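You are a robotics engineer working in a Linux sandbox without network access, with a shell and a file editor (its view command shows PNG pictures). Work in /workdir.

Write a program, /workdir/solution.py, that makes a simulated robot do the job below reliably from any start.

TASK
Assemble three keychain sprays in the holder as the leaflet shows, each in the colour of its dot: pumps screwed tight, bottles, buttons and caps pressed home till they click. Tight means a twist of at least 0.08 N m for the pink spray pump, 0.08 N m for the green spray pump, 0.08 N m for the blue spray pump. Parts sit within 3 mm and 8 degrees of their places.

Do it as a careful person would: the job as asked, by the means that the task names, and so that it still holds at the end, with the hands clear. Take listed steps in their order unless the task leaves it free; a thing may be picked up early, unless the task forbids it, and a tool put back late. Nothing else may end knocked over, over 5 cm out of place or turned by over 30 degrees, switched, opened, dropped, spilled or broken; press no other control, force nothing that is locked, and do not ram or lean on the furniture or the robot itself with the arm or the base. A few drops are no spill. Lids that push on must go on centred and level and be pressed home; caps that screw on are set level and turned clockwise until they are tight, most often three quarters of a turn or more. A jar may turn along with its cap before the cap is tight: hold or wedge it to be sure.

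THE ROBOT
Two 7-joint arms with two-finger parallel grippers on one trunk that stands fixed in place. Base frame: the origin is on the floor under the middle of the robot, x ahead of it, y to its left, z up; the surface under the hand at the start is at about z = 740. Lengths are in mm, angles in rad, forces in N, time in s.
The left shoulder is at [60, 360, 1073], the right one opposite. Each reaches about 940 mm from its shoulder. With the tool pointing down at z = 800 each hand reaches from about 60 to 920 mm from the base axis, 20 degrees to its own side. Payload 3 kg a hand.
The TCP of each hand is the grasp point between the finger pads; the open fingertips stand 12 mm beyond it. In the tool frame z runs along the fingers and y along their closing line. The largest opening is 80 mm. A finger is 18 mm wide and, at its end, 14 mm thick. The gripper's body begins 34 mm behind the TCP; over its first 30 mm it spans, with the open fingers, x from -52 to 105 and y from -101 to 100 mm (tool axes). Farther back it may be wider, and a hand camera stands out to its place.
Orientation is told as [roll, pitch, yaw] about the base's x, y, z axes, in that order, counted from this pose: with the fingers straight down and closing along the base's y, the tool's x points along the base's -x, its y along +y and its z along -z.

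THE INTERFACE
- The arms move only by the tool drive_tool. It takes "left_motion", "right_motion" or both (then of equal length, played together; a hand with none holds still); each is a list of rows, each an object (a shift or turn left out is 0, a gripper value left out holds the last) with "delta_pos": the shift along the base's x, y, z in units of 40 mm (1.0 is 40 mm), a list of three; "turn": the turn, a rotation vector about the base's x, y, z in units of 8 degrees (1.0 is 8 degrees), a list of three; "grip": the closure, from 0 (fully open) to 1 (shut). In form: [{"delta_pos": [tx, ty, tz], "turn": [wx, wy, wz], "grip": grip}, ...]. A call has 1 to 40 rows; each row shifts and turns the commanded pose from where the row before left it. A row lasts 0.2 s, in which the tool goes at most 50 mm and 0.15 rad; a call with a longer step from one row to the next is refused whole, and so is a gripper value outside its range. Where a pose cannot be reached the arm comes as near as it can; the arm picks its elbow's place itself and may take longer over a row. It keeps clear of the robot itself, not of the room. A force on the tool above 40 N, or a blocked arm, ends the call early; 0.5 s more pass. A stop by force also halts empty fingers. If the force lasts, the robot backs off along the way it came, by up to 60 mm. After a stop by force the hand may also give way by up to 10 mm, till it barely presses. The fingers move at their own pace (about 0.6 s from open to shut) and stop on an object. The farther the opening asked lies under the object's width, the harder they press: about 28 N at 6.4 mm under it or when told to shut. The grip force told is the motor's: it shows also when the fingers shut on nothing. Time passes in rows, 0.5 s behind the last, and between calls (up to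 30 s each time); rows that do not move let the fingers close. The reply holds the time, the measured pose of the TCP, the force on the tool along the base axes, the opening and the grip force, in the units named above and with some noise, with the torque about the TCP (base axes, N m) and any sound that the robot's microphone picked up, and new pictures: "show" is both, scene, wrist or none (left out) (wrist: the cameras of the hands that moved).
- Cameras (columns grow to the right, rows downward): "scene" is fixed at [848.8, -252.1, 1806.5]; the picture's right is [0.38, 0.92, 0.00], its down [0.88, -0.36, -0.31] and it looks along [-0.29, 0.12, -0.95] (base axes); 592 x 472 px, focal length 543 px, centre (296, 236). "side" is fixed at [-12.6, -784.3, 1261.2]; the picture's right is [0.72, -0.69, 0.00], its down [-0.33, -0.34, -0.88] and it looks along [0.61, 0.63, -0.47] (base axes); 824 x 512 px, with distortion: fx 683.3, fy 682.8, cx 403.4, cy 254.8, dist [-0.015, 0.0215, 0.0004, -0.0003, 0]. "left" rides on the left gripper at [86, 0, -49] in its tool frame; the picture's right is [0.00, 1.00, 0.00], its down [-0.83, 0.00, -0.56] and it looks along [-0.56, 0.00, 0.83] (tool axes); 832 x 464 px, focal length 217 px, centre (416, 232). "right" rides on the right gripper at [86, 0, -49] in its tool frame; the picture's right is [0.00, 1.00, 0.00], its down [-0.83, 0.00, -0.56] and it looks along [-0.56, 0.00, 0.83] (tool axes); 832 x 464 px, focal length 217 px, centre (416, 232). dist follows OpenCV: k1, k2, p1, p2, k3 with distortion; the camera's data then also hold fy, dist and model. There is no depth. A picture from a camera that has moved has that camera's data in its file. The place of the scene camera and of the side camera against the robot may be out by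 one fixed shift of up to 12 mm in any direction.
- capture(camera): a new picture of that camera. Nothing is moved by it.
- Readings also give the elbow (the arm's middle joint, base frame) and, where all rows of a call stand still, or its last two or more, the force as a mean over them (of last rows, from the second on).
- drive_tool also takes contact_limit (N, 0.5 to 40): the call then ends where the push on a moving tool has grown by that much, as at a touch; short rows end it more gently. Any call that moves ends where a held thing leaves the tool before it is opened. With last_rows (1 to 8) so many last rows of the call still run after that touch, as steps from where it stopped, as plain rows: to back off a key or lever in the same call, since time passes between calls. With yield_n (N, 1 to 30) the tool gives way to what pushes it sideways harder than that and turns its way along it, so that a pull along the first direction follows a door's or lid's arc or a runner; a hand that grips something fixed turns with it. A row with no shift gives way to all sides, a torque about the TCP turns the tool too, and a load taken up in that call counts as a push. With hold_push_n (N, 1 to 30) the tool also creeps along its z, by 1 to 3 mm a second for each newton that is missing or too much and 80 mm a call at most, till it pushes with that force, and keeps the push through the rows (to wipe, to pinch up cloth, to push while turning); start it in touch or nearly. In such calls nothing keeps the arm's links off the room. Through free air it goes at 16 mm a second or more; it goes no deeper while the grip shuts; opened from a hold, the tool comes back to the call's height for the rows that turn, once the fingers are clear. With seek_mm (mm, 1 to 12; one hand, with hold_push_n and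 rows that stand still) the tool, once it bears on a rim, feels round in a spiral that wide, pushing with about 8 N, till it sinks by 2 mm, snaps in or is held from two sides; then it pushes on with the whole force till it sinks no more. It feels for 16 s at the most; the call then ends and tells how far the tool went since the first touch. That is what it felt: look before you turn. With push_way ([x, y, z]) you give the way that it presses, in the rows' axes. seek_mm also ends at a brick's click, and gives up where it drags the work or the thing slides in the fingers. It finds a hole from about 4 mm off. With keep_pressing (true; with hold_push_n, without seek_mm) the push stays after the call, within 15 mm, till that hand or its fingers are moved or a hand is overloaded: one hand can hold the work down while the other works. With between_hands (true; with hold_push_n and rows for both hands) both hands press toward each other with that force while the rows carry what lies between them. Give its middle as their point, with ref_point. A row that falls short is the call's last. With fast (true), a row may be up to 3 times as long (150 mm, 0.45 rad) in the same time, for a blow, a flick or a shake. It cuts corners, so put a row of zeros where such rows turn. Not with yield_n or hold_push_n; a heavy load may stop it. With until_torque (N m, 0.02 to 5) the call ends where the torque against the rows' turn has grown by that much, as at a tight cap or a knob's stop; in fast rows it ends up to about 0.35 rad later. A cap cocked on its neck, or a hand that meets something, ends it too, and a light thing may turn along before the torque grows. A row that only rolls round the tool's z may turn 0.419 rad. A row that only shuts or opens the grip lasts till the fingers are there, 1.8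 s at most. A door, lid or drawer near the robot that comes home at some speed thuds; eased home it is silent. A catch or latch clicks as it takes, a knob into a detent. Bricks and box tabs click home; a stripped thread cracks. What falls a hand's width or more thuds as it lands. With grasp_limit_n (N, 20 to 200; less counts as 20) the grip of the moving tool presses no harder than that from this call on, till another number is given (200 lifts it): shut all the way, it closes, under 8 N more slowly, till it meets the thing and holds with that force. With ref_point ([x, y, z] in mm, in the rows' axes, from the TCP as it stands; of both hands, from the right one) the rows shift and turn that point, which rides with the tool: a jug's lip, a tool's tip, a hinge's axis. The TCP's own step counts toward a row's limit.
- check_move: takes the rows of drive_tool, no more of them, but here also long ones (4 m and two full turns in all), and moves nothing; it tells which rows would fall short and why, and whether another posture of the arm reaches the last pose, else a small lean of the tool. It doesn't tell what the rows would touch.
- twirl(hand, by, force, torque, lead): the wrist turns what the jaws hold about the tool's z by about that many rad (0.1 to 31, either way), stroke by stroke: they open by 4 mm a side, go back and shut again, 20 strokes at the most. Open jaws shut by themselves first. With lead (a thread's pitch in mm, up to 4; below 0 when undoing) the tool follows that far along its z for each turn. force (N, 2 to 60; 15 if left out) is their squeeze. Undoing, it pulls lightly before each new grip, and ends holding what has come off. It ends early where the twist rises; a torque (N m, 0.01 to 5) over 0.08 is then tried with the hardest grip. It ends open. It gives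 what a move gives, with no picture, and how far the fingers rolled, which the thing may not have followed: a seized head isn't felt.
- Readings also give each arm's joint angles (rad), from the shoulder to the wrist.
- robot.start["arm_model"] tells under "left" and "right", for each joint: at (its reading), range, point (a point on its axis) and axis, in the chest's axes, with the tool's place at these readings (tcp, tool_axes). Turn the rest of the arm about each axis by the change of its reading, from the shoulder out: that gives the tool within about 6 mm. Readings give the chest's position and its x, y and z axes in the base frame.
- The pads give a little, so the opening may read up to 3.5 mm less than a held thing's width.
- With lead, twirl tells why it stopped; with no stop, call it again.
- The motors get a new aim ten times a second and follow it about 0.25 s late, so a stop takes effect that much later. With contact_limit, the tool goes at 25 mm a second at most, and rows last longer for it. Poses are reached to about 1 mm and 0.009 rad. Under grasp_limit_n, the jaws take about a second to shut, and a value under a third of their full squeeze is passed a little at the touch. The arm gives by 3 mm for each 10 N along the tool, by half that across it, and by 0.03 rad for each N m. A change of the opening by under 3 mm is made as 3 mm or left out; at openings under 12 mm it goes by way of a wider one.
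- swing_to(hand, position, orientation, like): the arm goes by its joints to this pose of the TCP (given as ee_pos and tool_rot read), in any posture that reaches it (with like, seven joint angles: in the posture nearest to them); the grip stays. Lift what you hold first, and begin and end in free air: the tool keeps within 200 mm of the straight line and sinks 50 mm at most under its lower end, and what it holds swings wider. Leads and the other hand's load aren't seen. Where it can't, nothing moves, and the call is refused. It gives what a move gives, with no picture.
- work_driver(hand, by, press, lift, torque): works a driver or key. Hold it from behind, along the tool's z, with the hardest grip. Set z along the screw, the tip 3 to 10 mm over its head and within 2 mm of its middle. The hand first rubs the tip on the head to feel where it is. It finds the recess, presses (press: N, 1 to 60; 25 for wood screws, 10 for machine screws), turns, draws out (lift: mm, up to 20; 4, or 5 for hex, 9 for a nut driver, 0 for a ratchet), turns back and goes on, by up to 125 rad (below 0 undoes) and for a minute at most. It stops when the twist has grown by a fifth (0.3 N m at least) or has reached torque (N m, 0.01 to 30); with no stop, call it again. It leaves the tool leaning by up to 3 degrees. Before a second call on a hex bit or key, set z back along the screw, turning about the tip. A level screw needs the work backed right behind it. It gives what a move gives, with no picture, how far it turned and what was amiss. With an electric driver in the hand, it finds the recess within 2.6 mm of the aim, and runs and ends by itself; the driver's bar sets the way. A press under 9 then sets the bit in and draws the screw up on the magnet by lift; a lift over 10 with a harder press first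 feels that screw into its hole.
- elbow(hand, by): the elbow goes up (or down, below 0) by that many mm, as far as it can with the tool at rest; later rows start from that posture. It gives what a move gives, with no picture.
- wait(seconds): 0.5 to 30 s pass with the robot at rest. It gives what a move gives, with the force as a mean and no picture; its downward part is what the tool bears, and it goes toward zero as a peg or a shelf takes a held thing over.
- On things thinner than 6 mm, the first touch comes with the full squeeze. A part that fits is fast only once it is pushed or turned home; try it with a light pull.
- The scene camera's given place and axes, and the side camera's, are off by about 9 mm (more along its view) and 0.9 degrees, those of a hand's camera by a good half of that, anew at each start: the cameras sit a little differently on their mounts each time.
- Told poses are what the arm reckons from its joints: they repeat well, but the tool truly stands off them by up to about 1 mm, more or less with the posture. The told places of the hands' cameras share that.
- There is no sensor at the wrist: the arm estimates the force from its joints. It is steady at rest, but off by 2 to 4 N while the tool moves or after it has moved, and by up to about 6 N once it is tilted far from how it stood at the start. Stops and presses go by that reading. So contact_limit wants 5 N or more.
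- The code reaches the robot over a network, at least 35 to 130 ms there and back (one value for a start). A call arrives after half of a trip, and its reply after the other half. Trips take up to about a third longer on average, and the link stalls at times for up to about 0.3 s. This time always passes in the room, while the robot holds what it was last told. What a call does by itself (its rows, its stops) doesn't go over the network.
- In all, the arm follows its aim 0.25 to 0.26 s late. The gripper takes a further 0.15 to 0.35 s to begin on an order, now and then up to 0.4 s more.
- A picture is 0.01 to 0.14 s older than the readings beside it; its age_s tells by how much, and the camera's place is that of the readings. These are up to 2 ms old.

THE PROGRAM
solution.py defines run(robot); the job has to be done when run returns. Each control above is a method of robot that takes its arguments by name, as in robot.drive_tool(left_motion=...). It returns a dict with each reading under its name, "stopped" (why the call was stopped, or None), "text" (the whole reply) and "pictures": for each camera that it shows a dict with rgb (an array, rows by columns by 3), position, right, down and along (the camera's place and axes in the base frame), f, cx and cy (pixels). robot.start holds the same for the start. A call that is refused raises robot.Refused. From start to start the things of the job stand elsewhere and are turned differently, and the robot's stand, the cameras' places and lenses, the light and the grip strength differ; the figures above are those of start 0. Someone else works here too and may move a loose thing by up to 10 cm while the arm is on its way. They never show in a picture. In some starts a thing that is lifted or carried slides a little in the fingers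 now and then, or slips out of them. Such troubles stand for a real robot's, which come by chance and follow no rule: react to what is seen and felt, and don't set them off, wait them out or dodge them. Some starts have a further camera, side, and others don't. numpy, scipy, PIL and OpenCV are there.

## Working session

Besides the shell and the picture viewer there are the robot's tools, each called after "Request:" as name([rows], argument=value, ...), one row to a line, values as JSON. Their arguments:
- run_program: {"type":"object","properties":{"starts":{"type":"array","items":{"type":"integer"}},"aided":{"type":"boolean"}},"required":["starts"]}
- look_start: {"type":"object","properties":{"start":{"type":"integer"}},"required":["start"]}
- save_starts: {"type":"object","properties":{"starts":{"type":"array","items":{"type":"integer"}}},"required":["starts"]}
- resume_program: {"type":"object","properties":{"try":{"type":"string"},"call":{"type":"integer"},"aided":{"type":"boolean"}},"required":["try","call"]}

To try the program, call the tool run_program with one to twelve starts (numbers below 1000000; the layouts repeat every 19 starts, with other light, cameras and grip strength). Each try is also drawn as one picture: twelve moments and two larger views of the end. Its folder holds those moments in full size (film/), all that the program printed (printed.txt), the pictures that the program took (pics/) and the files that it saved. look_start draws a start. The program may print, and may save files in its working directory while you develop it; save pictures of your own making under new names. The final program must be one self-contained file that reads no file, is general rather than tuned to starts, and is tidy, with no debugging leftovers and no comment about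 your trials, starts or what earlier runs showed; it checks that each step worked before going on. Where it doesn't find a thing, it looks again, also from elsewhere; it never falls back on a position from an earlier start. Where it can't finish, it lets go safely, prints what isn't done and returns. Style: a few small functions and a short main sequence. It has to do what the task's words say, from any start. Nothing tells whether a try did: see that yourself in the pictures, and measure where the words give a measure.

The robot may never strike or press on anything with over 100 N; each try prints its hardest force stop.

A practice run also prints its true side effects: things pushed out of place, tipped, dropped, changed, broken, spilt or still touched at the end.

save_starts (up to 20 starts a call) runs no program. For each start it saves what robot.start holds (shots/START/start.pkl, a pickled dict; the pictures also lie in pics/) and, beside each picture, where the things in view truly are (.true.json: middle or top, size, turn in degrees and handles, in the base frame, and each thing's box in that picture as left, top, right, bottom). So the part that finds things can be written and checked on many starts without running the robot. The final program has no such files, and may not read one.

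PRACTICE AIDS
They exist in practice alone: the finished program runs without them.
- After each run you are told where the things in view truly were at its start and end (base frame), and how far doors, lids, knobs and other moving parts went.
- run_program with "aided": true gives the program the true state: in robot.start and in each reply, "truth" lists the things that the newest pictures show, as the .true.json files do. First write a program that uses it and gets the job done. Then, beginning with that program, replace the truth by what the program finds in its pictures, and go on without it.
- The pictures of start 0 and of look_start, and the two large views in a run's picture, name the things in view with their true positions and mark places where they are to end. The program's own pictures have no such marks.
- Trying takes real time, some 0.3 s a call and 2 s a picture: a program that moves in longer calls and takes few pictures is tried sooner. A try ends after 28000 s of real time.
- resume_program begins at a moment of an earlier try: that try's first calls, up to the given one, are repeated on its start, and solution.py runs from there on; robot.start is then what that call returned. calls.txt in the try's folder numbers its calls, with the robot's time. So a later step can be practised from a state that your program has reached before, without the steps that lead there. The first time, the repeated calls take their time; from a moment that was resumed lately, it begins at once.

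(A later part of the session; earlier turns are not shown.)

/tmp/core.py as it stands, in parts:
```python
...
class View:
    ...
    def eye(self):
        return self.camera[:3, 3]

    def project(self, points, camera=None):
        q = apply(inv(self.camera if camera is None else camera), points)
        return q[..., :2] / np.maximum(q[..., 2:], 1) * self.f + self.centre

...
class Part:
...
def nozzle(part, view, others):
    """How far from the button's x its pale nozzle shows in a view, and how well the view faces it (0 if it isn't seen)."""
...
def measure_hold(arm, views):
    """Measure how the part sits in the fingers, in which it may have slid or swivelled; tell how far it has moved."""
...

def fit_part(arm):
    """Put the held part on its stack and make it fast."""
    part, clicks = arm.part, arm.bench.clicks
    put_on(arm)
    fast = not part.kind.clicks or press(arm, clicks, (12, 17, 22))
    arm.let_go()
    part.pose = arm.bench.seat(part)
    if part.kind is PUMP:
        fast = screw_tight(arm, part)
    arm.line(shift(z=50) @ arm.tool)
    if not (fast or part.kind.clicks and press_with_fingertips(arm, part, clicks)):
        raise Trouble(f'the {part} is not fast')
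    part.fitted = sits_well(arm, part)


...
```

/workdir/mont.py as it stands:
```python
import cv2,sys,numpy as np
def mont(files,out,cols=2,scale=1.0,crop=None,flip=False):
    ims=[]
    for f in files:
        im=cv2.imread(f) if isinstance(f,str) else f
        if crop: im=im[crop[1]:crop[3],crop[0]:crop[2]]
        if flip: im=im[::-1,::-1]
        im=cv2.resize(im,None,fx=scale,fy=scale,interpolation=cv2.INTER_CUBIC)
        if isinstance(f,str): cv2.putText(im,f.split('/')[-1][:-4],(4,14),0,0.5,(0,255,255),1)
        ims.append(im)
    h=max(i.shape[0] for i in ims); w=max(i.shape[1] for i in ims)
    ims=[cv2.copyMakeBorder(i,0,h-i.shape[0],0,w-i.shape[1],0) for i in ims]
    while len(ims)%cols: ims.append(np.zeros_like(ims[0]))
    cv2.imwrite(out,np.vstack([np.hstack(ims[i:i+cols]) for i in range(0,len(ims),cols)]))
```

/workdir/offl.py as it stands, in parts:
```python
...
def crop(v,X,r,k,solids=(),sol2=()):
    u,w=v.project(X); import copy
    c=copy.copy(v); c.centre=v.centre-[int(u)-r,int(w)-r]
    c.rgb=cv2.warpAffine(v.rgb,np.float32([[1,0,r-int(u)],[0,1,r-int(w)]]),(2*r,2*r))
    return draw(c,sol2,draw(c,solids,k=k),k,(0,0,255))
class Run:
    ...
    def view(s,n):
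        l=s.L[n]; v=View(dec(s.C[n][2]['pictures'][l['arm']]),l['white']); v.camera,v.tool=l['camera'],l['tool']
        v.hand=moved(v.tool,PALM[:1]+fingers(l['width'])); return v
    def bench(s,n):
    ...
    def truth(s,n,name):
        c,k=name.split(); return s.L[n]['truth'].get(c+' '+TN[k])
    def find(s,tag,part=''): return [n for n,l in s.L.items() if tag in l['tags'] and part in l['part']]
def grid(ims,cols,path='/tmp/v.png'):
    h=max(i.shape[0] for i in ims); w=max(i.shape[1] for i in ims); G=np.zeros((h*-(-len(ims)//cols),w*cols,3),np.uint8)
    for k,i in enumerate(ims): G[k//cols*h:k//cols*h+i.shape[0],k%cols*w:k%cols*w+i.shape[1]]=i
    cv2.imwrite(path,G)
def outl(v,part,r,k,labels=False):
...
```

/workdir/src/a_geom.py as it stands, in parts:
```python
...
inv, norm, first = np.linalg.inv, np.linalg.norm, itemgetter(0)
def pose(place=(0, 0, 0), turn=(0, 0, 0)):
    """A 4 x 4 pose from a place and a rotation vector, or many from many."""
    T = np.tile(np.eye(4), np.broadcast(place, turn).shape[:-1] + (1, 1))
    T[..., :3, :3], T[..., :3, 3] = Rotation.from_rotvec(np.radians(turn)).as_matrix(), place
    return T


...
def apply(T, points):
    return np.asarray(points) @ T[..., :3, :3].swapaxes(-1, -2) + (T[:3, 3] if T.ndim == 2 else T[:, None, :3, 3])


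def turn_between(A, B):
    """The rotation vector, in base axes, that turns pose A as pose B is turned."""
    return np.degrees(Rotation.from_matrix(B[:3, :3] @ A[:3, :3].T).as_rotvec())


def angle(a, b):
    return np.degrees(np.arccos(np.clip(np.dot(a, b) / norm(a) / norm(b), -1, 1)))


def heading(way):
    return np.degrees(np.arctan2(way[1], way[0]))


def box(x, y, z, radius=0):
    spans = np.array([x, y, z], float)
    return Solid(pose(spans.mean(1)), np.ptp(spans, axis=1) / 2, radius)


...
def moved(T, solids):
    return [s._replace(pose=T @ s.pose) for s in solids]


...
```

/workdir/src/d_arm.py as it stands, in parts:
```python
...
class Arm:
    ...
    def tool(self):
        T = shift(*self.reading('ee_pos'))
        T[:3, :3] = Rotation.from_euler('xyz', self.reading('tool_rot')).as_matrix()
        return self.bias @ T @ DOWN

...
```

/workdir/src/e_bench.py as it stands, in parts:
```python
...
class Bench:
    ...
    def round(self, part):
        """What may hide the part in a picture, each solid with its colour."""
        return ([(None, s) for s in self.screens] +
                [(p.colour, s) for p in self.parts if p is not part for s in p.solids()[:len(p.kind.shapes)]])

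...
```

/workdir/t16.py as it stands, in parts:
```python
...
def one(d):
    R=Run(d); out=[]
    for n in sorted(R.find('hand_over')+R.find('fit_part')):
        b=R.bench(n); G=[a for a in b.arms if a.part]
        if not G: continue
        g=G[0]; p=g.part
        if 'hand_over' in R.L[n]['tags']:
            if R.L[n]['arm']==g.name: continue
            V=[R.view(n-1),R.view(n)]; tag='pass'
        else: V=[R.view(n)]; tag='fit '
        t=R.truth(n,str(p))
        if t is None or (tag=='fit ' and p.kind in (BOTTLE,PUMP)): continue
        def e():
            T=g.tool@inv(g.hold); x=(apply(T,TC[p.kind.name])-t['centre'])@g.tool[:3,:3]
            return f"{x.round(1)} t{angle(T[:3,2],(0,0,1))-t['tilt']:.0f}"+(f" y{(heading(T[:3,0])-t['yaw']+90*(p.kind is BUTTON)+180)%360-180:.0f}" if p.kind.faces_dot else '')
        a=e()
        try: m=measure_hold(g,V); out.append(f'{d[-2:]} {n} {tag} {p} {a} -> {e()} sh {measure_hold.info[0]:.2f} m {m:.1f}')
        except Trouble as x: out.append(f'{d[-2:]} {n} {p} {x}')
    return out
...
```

```bash
cd /workdir; ls runs; ls runs/012_start31 | head -30; df -h . | tail -1
```

```text
002_start0
003_start0
004_start0
005_start0
006_start0
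007_start0
008_start0
008_start12
008_start15
008_start4
009_start19
009_start20
009_start21
009_start22
009_start23
009_start24
009_start25
009_start26
009_start27
009_start28
010_start29
010_start30
010_start31
010_start32
010_start33
010_start34
010_start35
010_start36
010_start37
011_start5
012_start19
012_start20
012_start23
012_start26
012_start31
012_start35
calls.pkl
calls.txt
events.txt
film
film.png
looks.pkl
pics
printed.txt
solution.py
/dev/vda        252G  3.3G   78G   4% /
```

```bash
cd /workdir; export OMP_NUM_THREADS=1 OPENBLAS_NUM_THREADS=1; cat > t17.py <<'E'
from offl import *
import offl
ims=[]
for d in sorted(glob.glob('runs/012*')):
    R=Run(d)
    for n in R.find('fit_part','button'):
        b=R.bench(n); G=[a for a in b.arms if a.part]
        if not G: continue
        g=G[0]; p=g.part; v=R.view(n); t=R.truth(n,str(p))
        held=Part(p.kind,p.colour,g.tool@inv(g.hold))
        try: measure_hold(g,[v])
        except Trouble as e: print(e); continue
        held.pose=g.tool@inv(g.hold)
        r=nozzle(held,v,[])
        print(d,n,p,'eye head',round(heading(apply(inv(held.pose),v.eye))),'r',np.round(r,2),nozzle.info,'tilt',round(angle(held.pose[:3,2],(0,0,1))),'yaw err',t and round((heading(held.pose[:3,0])-t['yaw']+90+180)%360-180))
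        im=outl(v,held,25,8)
        u,w=np.int_(v.project(held.pose[:3,3])); o=np.array([u-25,w-25])
        for z in (0,3.5):
            px=v.project(apply(held.pose,(6.5,0,z))); cv2.circle(im,tuple(np.int_((px-o+.5)*8-.5)),2,(0,0,255),-1)
        ims.append(im)
grid(ims,4)
E
python t17.py
```

```text
runs/012_start26 665 pink button eye head -11 r [0.01 0.98] 0.98 tilt 0 yaw err 5
runs/012_start26 692 green button eye head -50 r [-4.3  0. ] 0.97 tilt 0 yaw err 8
runs/012_start26 787 blue button eye head -170 r [-232.86    0.  ] 0.95 tilt 0 yaw err None
runs/012_start31 854 pink button eye head -160 r [-225.34    0.  ] 0.69 tilt 0 yaw err -9
runs/012_start31 860 pink button eye head -160 r [-225.25    0.  ] 0.7 tilt 0 yaw err -8
runs/012_start31 866 pink button eye head -160 r [-225.02    0.  ] 0.72 tilt 0 yaw err -8
runs/012_start31 922 pink button eye head -110 r [-172.94    0.  ] 0.83 tilt 0 yaw err 5
```

View /tmp/v.png

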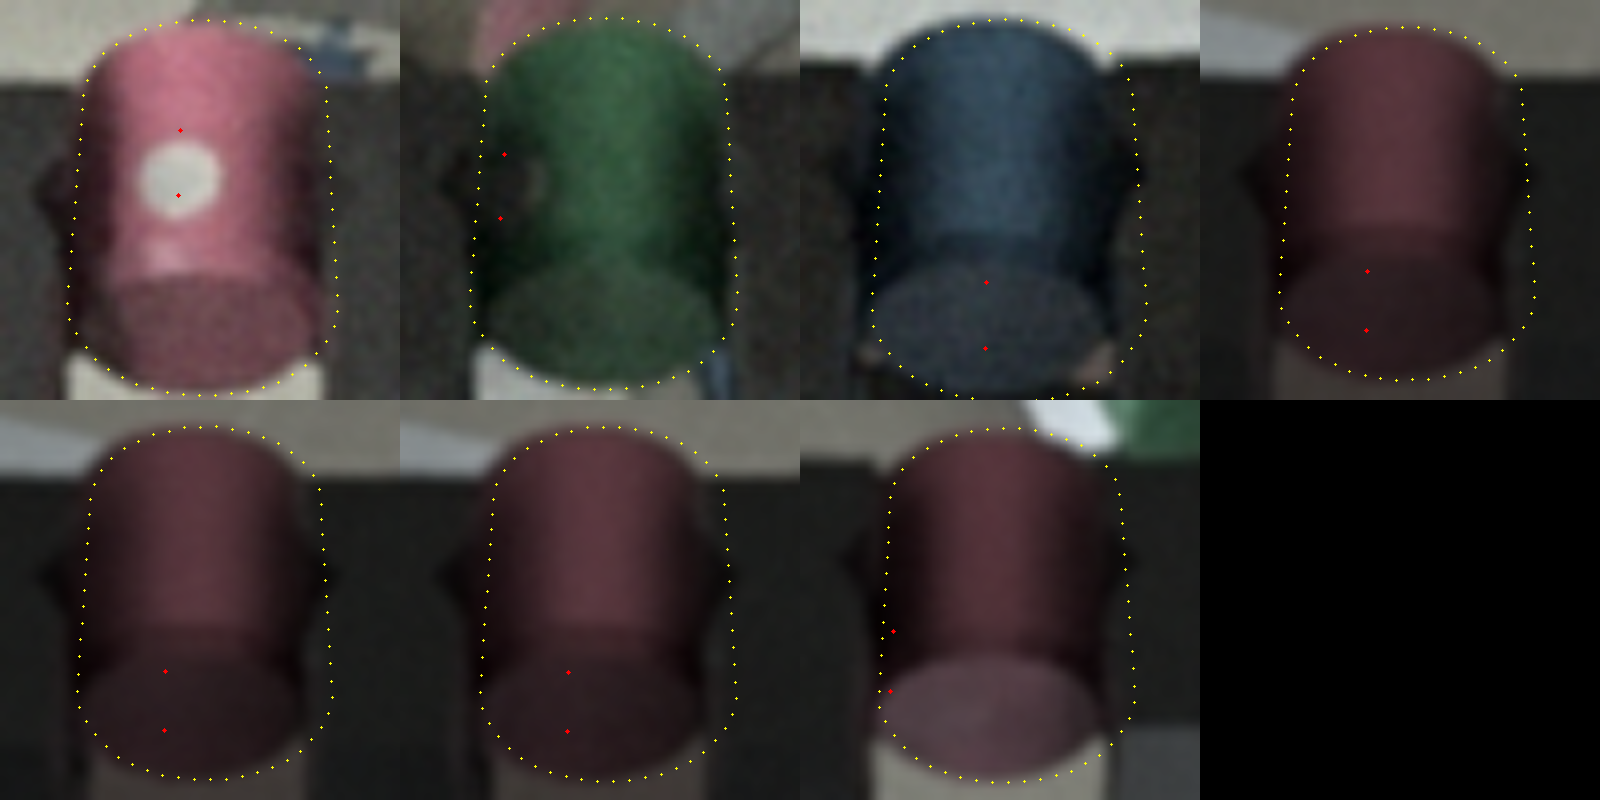

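```bash
cd /workdir; export OMP_NUM_THREADS=1 OPENBLAS_NUM_THREADS=1; sed -i "s/out.append(f'{d\[-2:\]} {n} {tag} {p} {a}/out.append(f'{d[-2:]}{g.name[0]} {n} {tag} {p} {a}/" t16.py; python t16.py 012 | sed 's/pink //; s/green //; s/blue //'
```

```text
20l 217 pass bottle [-2.3 0.7 -4.6] t-7 -> [0.2 0.3 0.5] t-1 sh 0.65 m 10.2
20l 273 pass bottle [-0.1 -0.3 -0.2] t-1 -> [-0.1 -0.4 0.4] t-1 sh 0.58 m 0.9
20l 307 pass bottle [-1.4 0.6 0.2] t-0 -> [-0.2 0.3 0.9] t0 sh 0.62 m 1.6
20l 564 pass bottle [0.1 1. 1. ] t-1 -> [0.7 0.7 0.7] t-0 sh 0.61 m 1.3
23l 234 pass bottle [-0.8 -1.2 4.1] t-1 -> [-1.4 -0.9 1.4] t-2 sh 0.55 m 3.3
26l 180 pass bottle [ 1.8 -0.5 2.9] t-3 -> [ 0.2 -1.1 1.7] t-1 sh 0.57 m 3.7
26l 312 pass bottle [1.3 0.1 2. ] t-3 -> [-0.2 -0.3 1.2] t-0 sh 0.58 m 3.8
26l 346 pass bottle [-1.4 0.5 0.4] t-0 -> [-0.3 -0.3 0.6] t2 sh 0.62 m 2.2
31l 177 pass bottle [0.5 0.4 4. ] t-1 -> [ 1.9 -0.2 -0.2] t1 sh 0.58 m 6.2
31l 212 pass bottle [ -0.8 -0.3 -13.8] t-20 -> [-0.1 -1.1 1.1] t-0 sh 0.44 m 29.4
31l 269 pass bottle [0.3 0.2 2.2] t-1 -> [ 1.4 -0.3 0.3] t0 sh 0.57 m 3.1
31l 311 pass bottle [-0.2 -0.9 3.7] t2 -> [ 0.5 -1.3 0.5] t0 sh 0.64 m 4.7
20l 147 fit bumper [ 0.2 0.1 -0.1] t0 -> [-0.5 0.7 -0.4] t2 sh 0.68 m 1.7
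20l 168 fit bumper [-0.8 0.6 -0.1] t-1 -> [-0.7 0.7 0.7] t2 sh 0.68 m 1.9
20r 191 fit bumper [-0.8 0.7 -0.6] t0 -> [-0.3 0.9 0.8] t3 sh 0.71 m 2.5
23l 119 fit bumper [ 1.1 -0.3 -4.5] t-1 -> [ 2.5 -0.6 -1.8] t5 sh 0.44 m 5.6
23l 140 fit bumper [ 0.9 -0.6 -0. ] t-1 -> [ 0.9 -0.9 0.7] t-0 sh 0.68 m 1.2
23l 162 fit bumper [-0.5 -0.8 -0.6] t-1 -> [-0.2 0. 0.4] t1 sh 0.61 m 2.0
26l 62 fit bumper [ 0.1 1.5 -0.7] t0 -> [-0.4 0.5 -1. ] t4 sh 0.52 m 2.4
26l 86 fit bumper [ 0.9 -1. 0.4] t0 -> [-0. -0.5 -0.3] t3 sh 0.70 m 2.4
26l 107 fit bumper [-0.2 -1.2 1.4] t0 -> [-1.4 -1. 0.4] t2 sh 0.67 m 2.5
31l 105 fit bumper [ 0.4 -0.3 2. ] t-1 -> [-0.1 -0.7 1.9] t1 sh 0.62 m 1.2
31l 129 fit bumper [ 1.1 -0.3 0.6] t0 -> [ 0.7 -0.4 0.7] t3 sh 0.69 m 1.7
31r 151 fit bumper [1.4 0.5 0.6] t0 -> [1.3 0.1 1.2] t3 sh 0.68 m 1.8
26r 665 fit button [ 1.1 -0. 0.5] t0 y4 -> [ 1.5 -0.1 1.3] t0 y5 sh 0.49 m 1.0
26r 692 fit button [ 1.5 -0.9 0.3] t0 y8 -> [ 2. -1. 1.3] t0 y8 sh 0.47 m 1.1
31l 854 fit button [-2.6 -0.3 0.8] t0 y-9 -> [-1.5 -0.7 2.4] t0 y-9 sh 0.37 m 2.0
31l 860 fit button [-2.2 -0.6 1.3] t-1 y-8 -> [-1.2 -0.9 2.7] t-1 y-8 sh 0.38 m 1.8
31l 866 fit button [-2.1 -0.1 0.8] t-1 y-8 -> [-1. -0.5 2.4] t-1 y-8 sh 0.35 m 2.0
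31l 922 fit button [ 0. -0.2 0.6] t0 y5 -> [ 0.5 -0.5 1.3] t0 y5 sh 0.39 m 1.0
31r 801 pass button [3.3 0.7 2.5] t1 y-119 -> [4.3 0.2 0.2] t1 y-119 sh 0.33 m 2.6
31r 949 pass button [1.6 0.5 0.4] t-15 y-180 -> [-0.4 0.8 2.9] t-14 y-180 sh 0.40 m 3.2
26r 810 fit cap [0.8 0.2 1. ] t0 -> [ 1.1 -0.1 1.4] t0 sh 0.64 m 0.6
26r 817 fit cap [0.9 0. 0.8] t0 -> [1.2 0.1 1.3] t0 sh 0.64 m 0.7
26r 824 fit cap [0.7 0.2 1.7] t0 -> [ 0.7 -0. 1.8] t0 sh 0.63 m 0.2
26r 879 fit cap [ 0.6 -1.9 1.1] t0 -> [ 0.7 -1.5 1.3] t0 sh 0.64 m 0.4
26r 886 fit cap [ 0.6 -0.9 1.5] t0 -> [ 0.8 -0.6 1.7] t0 sh 0.64 m 0.3
26r 893 fit cap [ 1.1 -1.1 0.8] t0 -> [ 1.1 -0.9 0.9] t0 sh 0.63 m 0.3
26r 948 fit cap [ 0.6 -0.9 0.4] t0 -> [ 1.1 -0.8 1.2] t0 sh 0.64 m 1.0
26r 955 fit cap [ 1. -1. 0.3] t0 -> [ 1.5 -1. 1.1] t0 sh 0.64 m 0.9
26r 962 fit cap [ 1.2 -1.4 1.4] t0 -> [ 1.4 -1.2 1.7] t0 sh 0.64 m 0.4
20l 596 fit collar [ 0.1 -0.8 1. ] t0 y-2 -> [-0.3 0.7 1. ] t0 y2 sh 0.62 m 3.3
20l 618 fit collar [ 2.1 -6.6 0. ] t-1 y33 -> [0.4 0.2 0.9] t-1 y-1 sh 0.60 m 22.4
20l 641 fit collar [-0.5 -0.9 1.2] t-1 y-2 -> [-0.9 0.5 1.1] t-1 y1 sh 0.61 m 3.0
26l 378 fit collar [-1.2 -0.1 0.3] t-1 y0 -> [-1.6 -0.8 0.3] t-1 y3 sh 0.51 m 1.7
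26l 401 fit collar [ 0.3 -0. 0.8] t0 y0 -> [0.4 0.5 1.1] t0 y0 sh 0.55 m 0.8
26l 422 fit collar [-1.4 -1. 0.5] t0 y0 -> [-1.7 -0.8 0.4] t0 y2 sh 0.68 m 1.0
31l 343 fit collar [ 0.9 -1.4 1.1] t0 y1 -> [ 0.6 -1.4 1.1] t1 y3 sh 0.52 m 1.1
31l 365 fit collar [0.3 0.4 1.6] t0 y2 -> [ 0.2 -1.4 1.6] t1 y2 sh 0.61 m 2.0
31l 387 fit collar [-0.2 0.6 1.6] t0 y-1 -> [-0.1 -0. 1.8] t0 y-0 sh 0.57 m 0.8
26r 448 pass pump [ 1.3 0.1 -0.4] t-1 -> [ 0.7 -0.1 0.4] t-1 sh 0.66 m 1.0
26r 536 pass pump [1. 0.2 0.3] t0 -> [2.2 0.2 0.3] t-0 sh 0.52 m 1.4
26r 633 pass pump [ 0.8 0.7 -0.4] t-0 -> [0.4 0.4 0.3] t-0 sh 0.63 m 1.1
31r 458 pass pump [-0.9 0.9 -0.3] t1 -> [ 1.1 0.8 -0.1] t0 sh 0.67 m 2.1
31l 544 pass pump [1. 0.4 0.5] t1 -> [4.6 0.4 0.6] t0 sh 0.60 m 3.7
31r 583 pass pump [ 0.3 0.2 -2.9] t-6 -> [1.7 0.1 0.9] t-4 sh 0.54 m 6.0
```

```bash
cd /workdir; export OMP_NUM_THREADS=1 OPENBLAS_NUM_THREADS=1; cat > t18.py <<'E'
from offl import *
ims=[]
for d,ns in (('012_start26',None),('012_start31',None)):
    R=Run(d)
    L=[n for n in R.find('take','button')][:2]+R.find('fit_part','button')[:1]+[n for n in R.find('inspect','button')][:1]
    for n in L:
        v=R.view(n); w=R.L[n]['width']
        print(d,n,R.L[n]['arm'],round(w,1),R.L[n]['fix'][:3,3].round(1),turn_between(np.eye(4),R.L[n]['fix']).round(2))
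        k=4 if w<40 else 1.5
        r=50 if w<40 else 133
        pads=moved(v.tool,[box((-9,9),(w/2,w/2+9.4),(-3.9,12)),box((-9,9),(-w/2-9.4,-w/2),(-3.9,12))])
        v.rgb=np.uint8(255*(v.rgb/255.)**0.5)
        ims.append(crop(v,apply(v.tool,(0,0,6)),r,k,pads))
grid(ims,4)
E
python t18.py
```

```text
012_start26 658 right 27.3 [0.1 2.2 8.4] [-0.41 -0.19 -0.09]
012_start26 685 right 26.5 [0.1 2.2 8.4] [-0.41 -0.19 -0.09]
012_start26 665 right 12.2 [0.1 2.2 8.4] [-0.41 -0.19 -0.09]
012_start26 652 right 80.1 [0.1 2.2 8.4] [-0.41 -0.19 -0.09]
012_start31 37 right 30.2 [ 1.2  2.3 -2.9] [-0.24  0.17 -0.18]
012_start31 613 right 22.3 [ 1.2  2.3 -2.9] [-0.24  0.17 -0.18]
012_start31 854 left 11.9 [0.1 2.6 3.6] [-0.72  0.02  0.01]
012_start31 29 right 79.9 [ 1.2  2.3 -2.9] [-0.24  0.17 -0.18]
```

View /tmp/v.png

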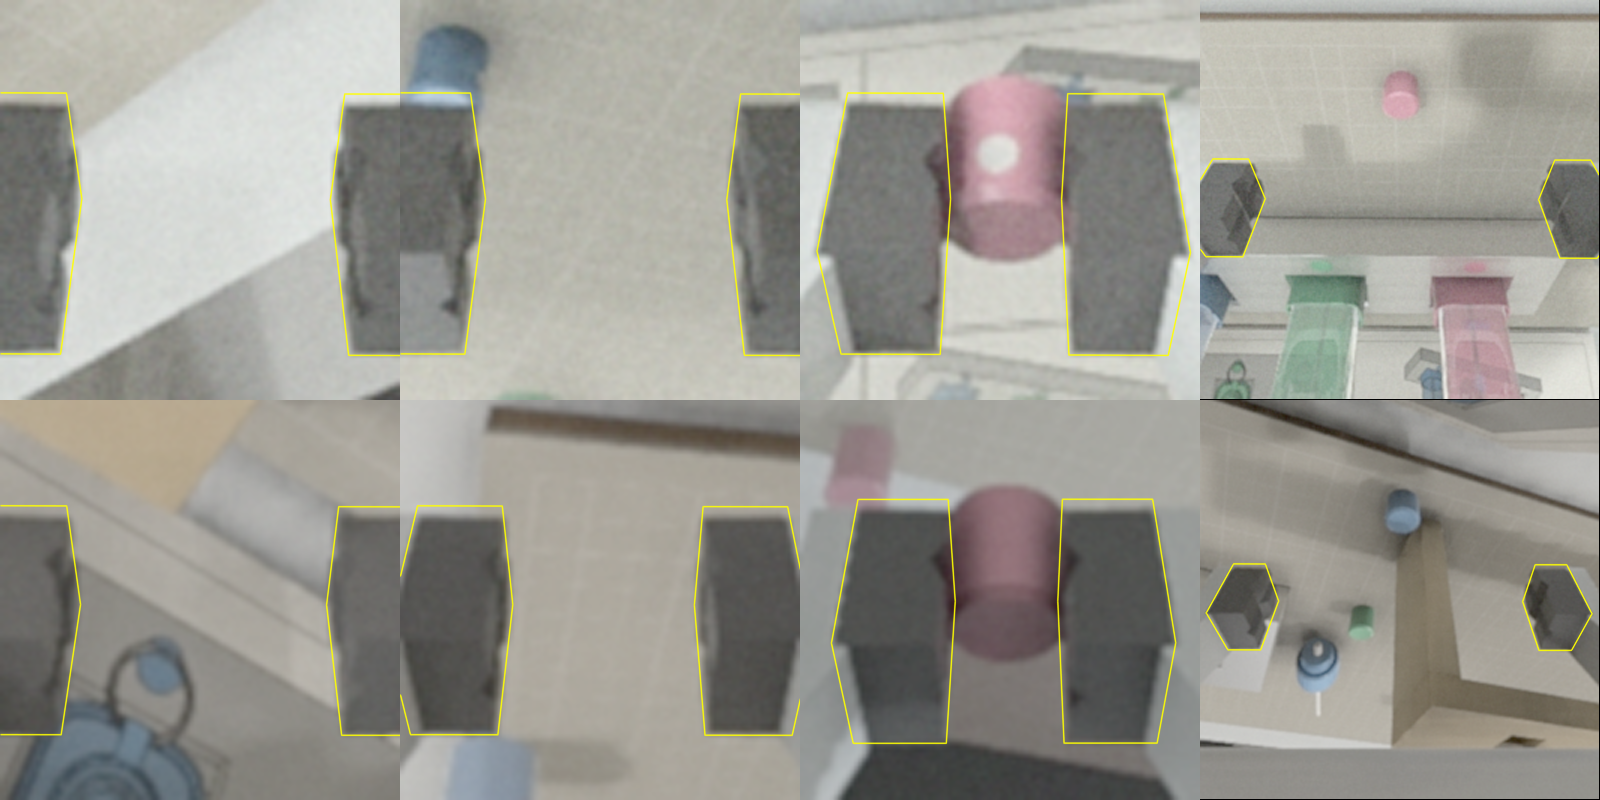

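```bash
cd /workdir; export OMP_NUM_THREADS=1 OPENBLAS_NUM_THREADS=1; cat > t18.py <<'E'
from offl import *
ims=[]
for d,n in (('012_start31',544),('012_start26',536),('012_start31',583)):
    R=Run(d); b=R.bench(n); g=[a for a in b.arms if a.part][0]; V=[R.view(n-1),R.view(n)]
    p=Part(g.part.kind,g.part.colour,g.tool@inv(g.hold))
    ims+=[outl(v,p,50,4) for v in V]
    measure_hold(g,V); p.pose=g.tool@inv(g.hold)
    ims+=[outl(v,p,50,4,True) for v in V]
grid(ims,4)
E
python t18.py
```

```text
(no output)
```

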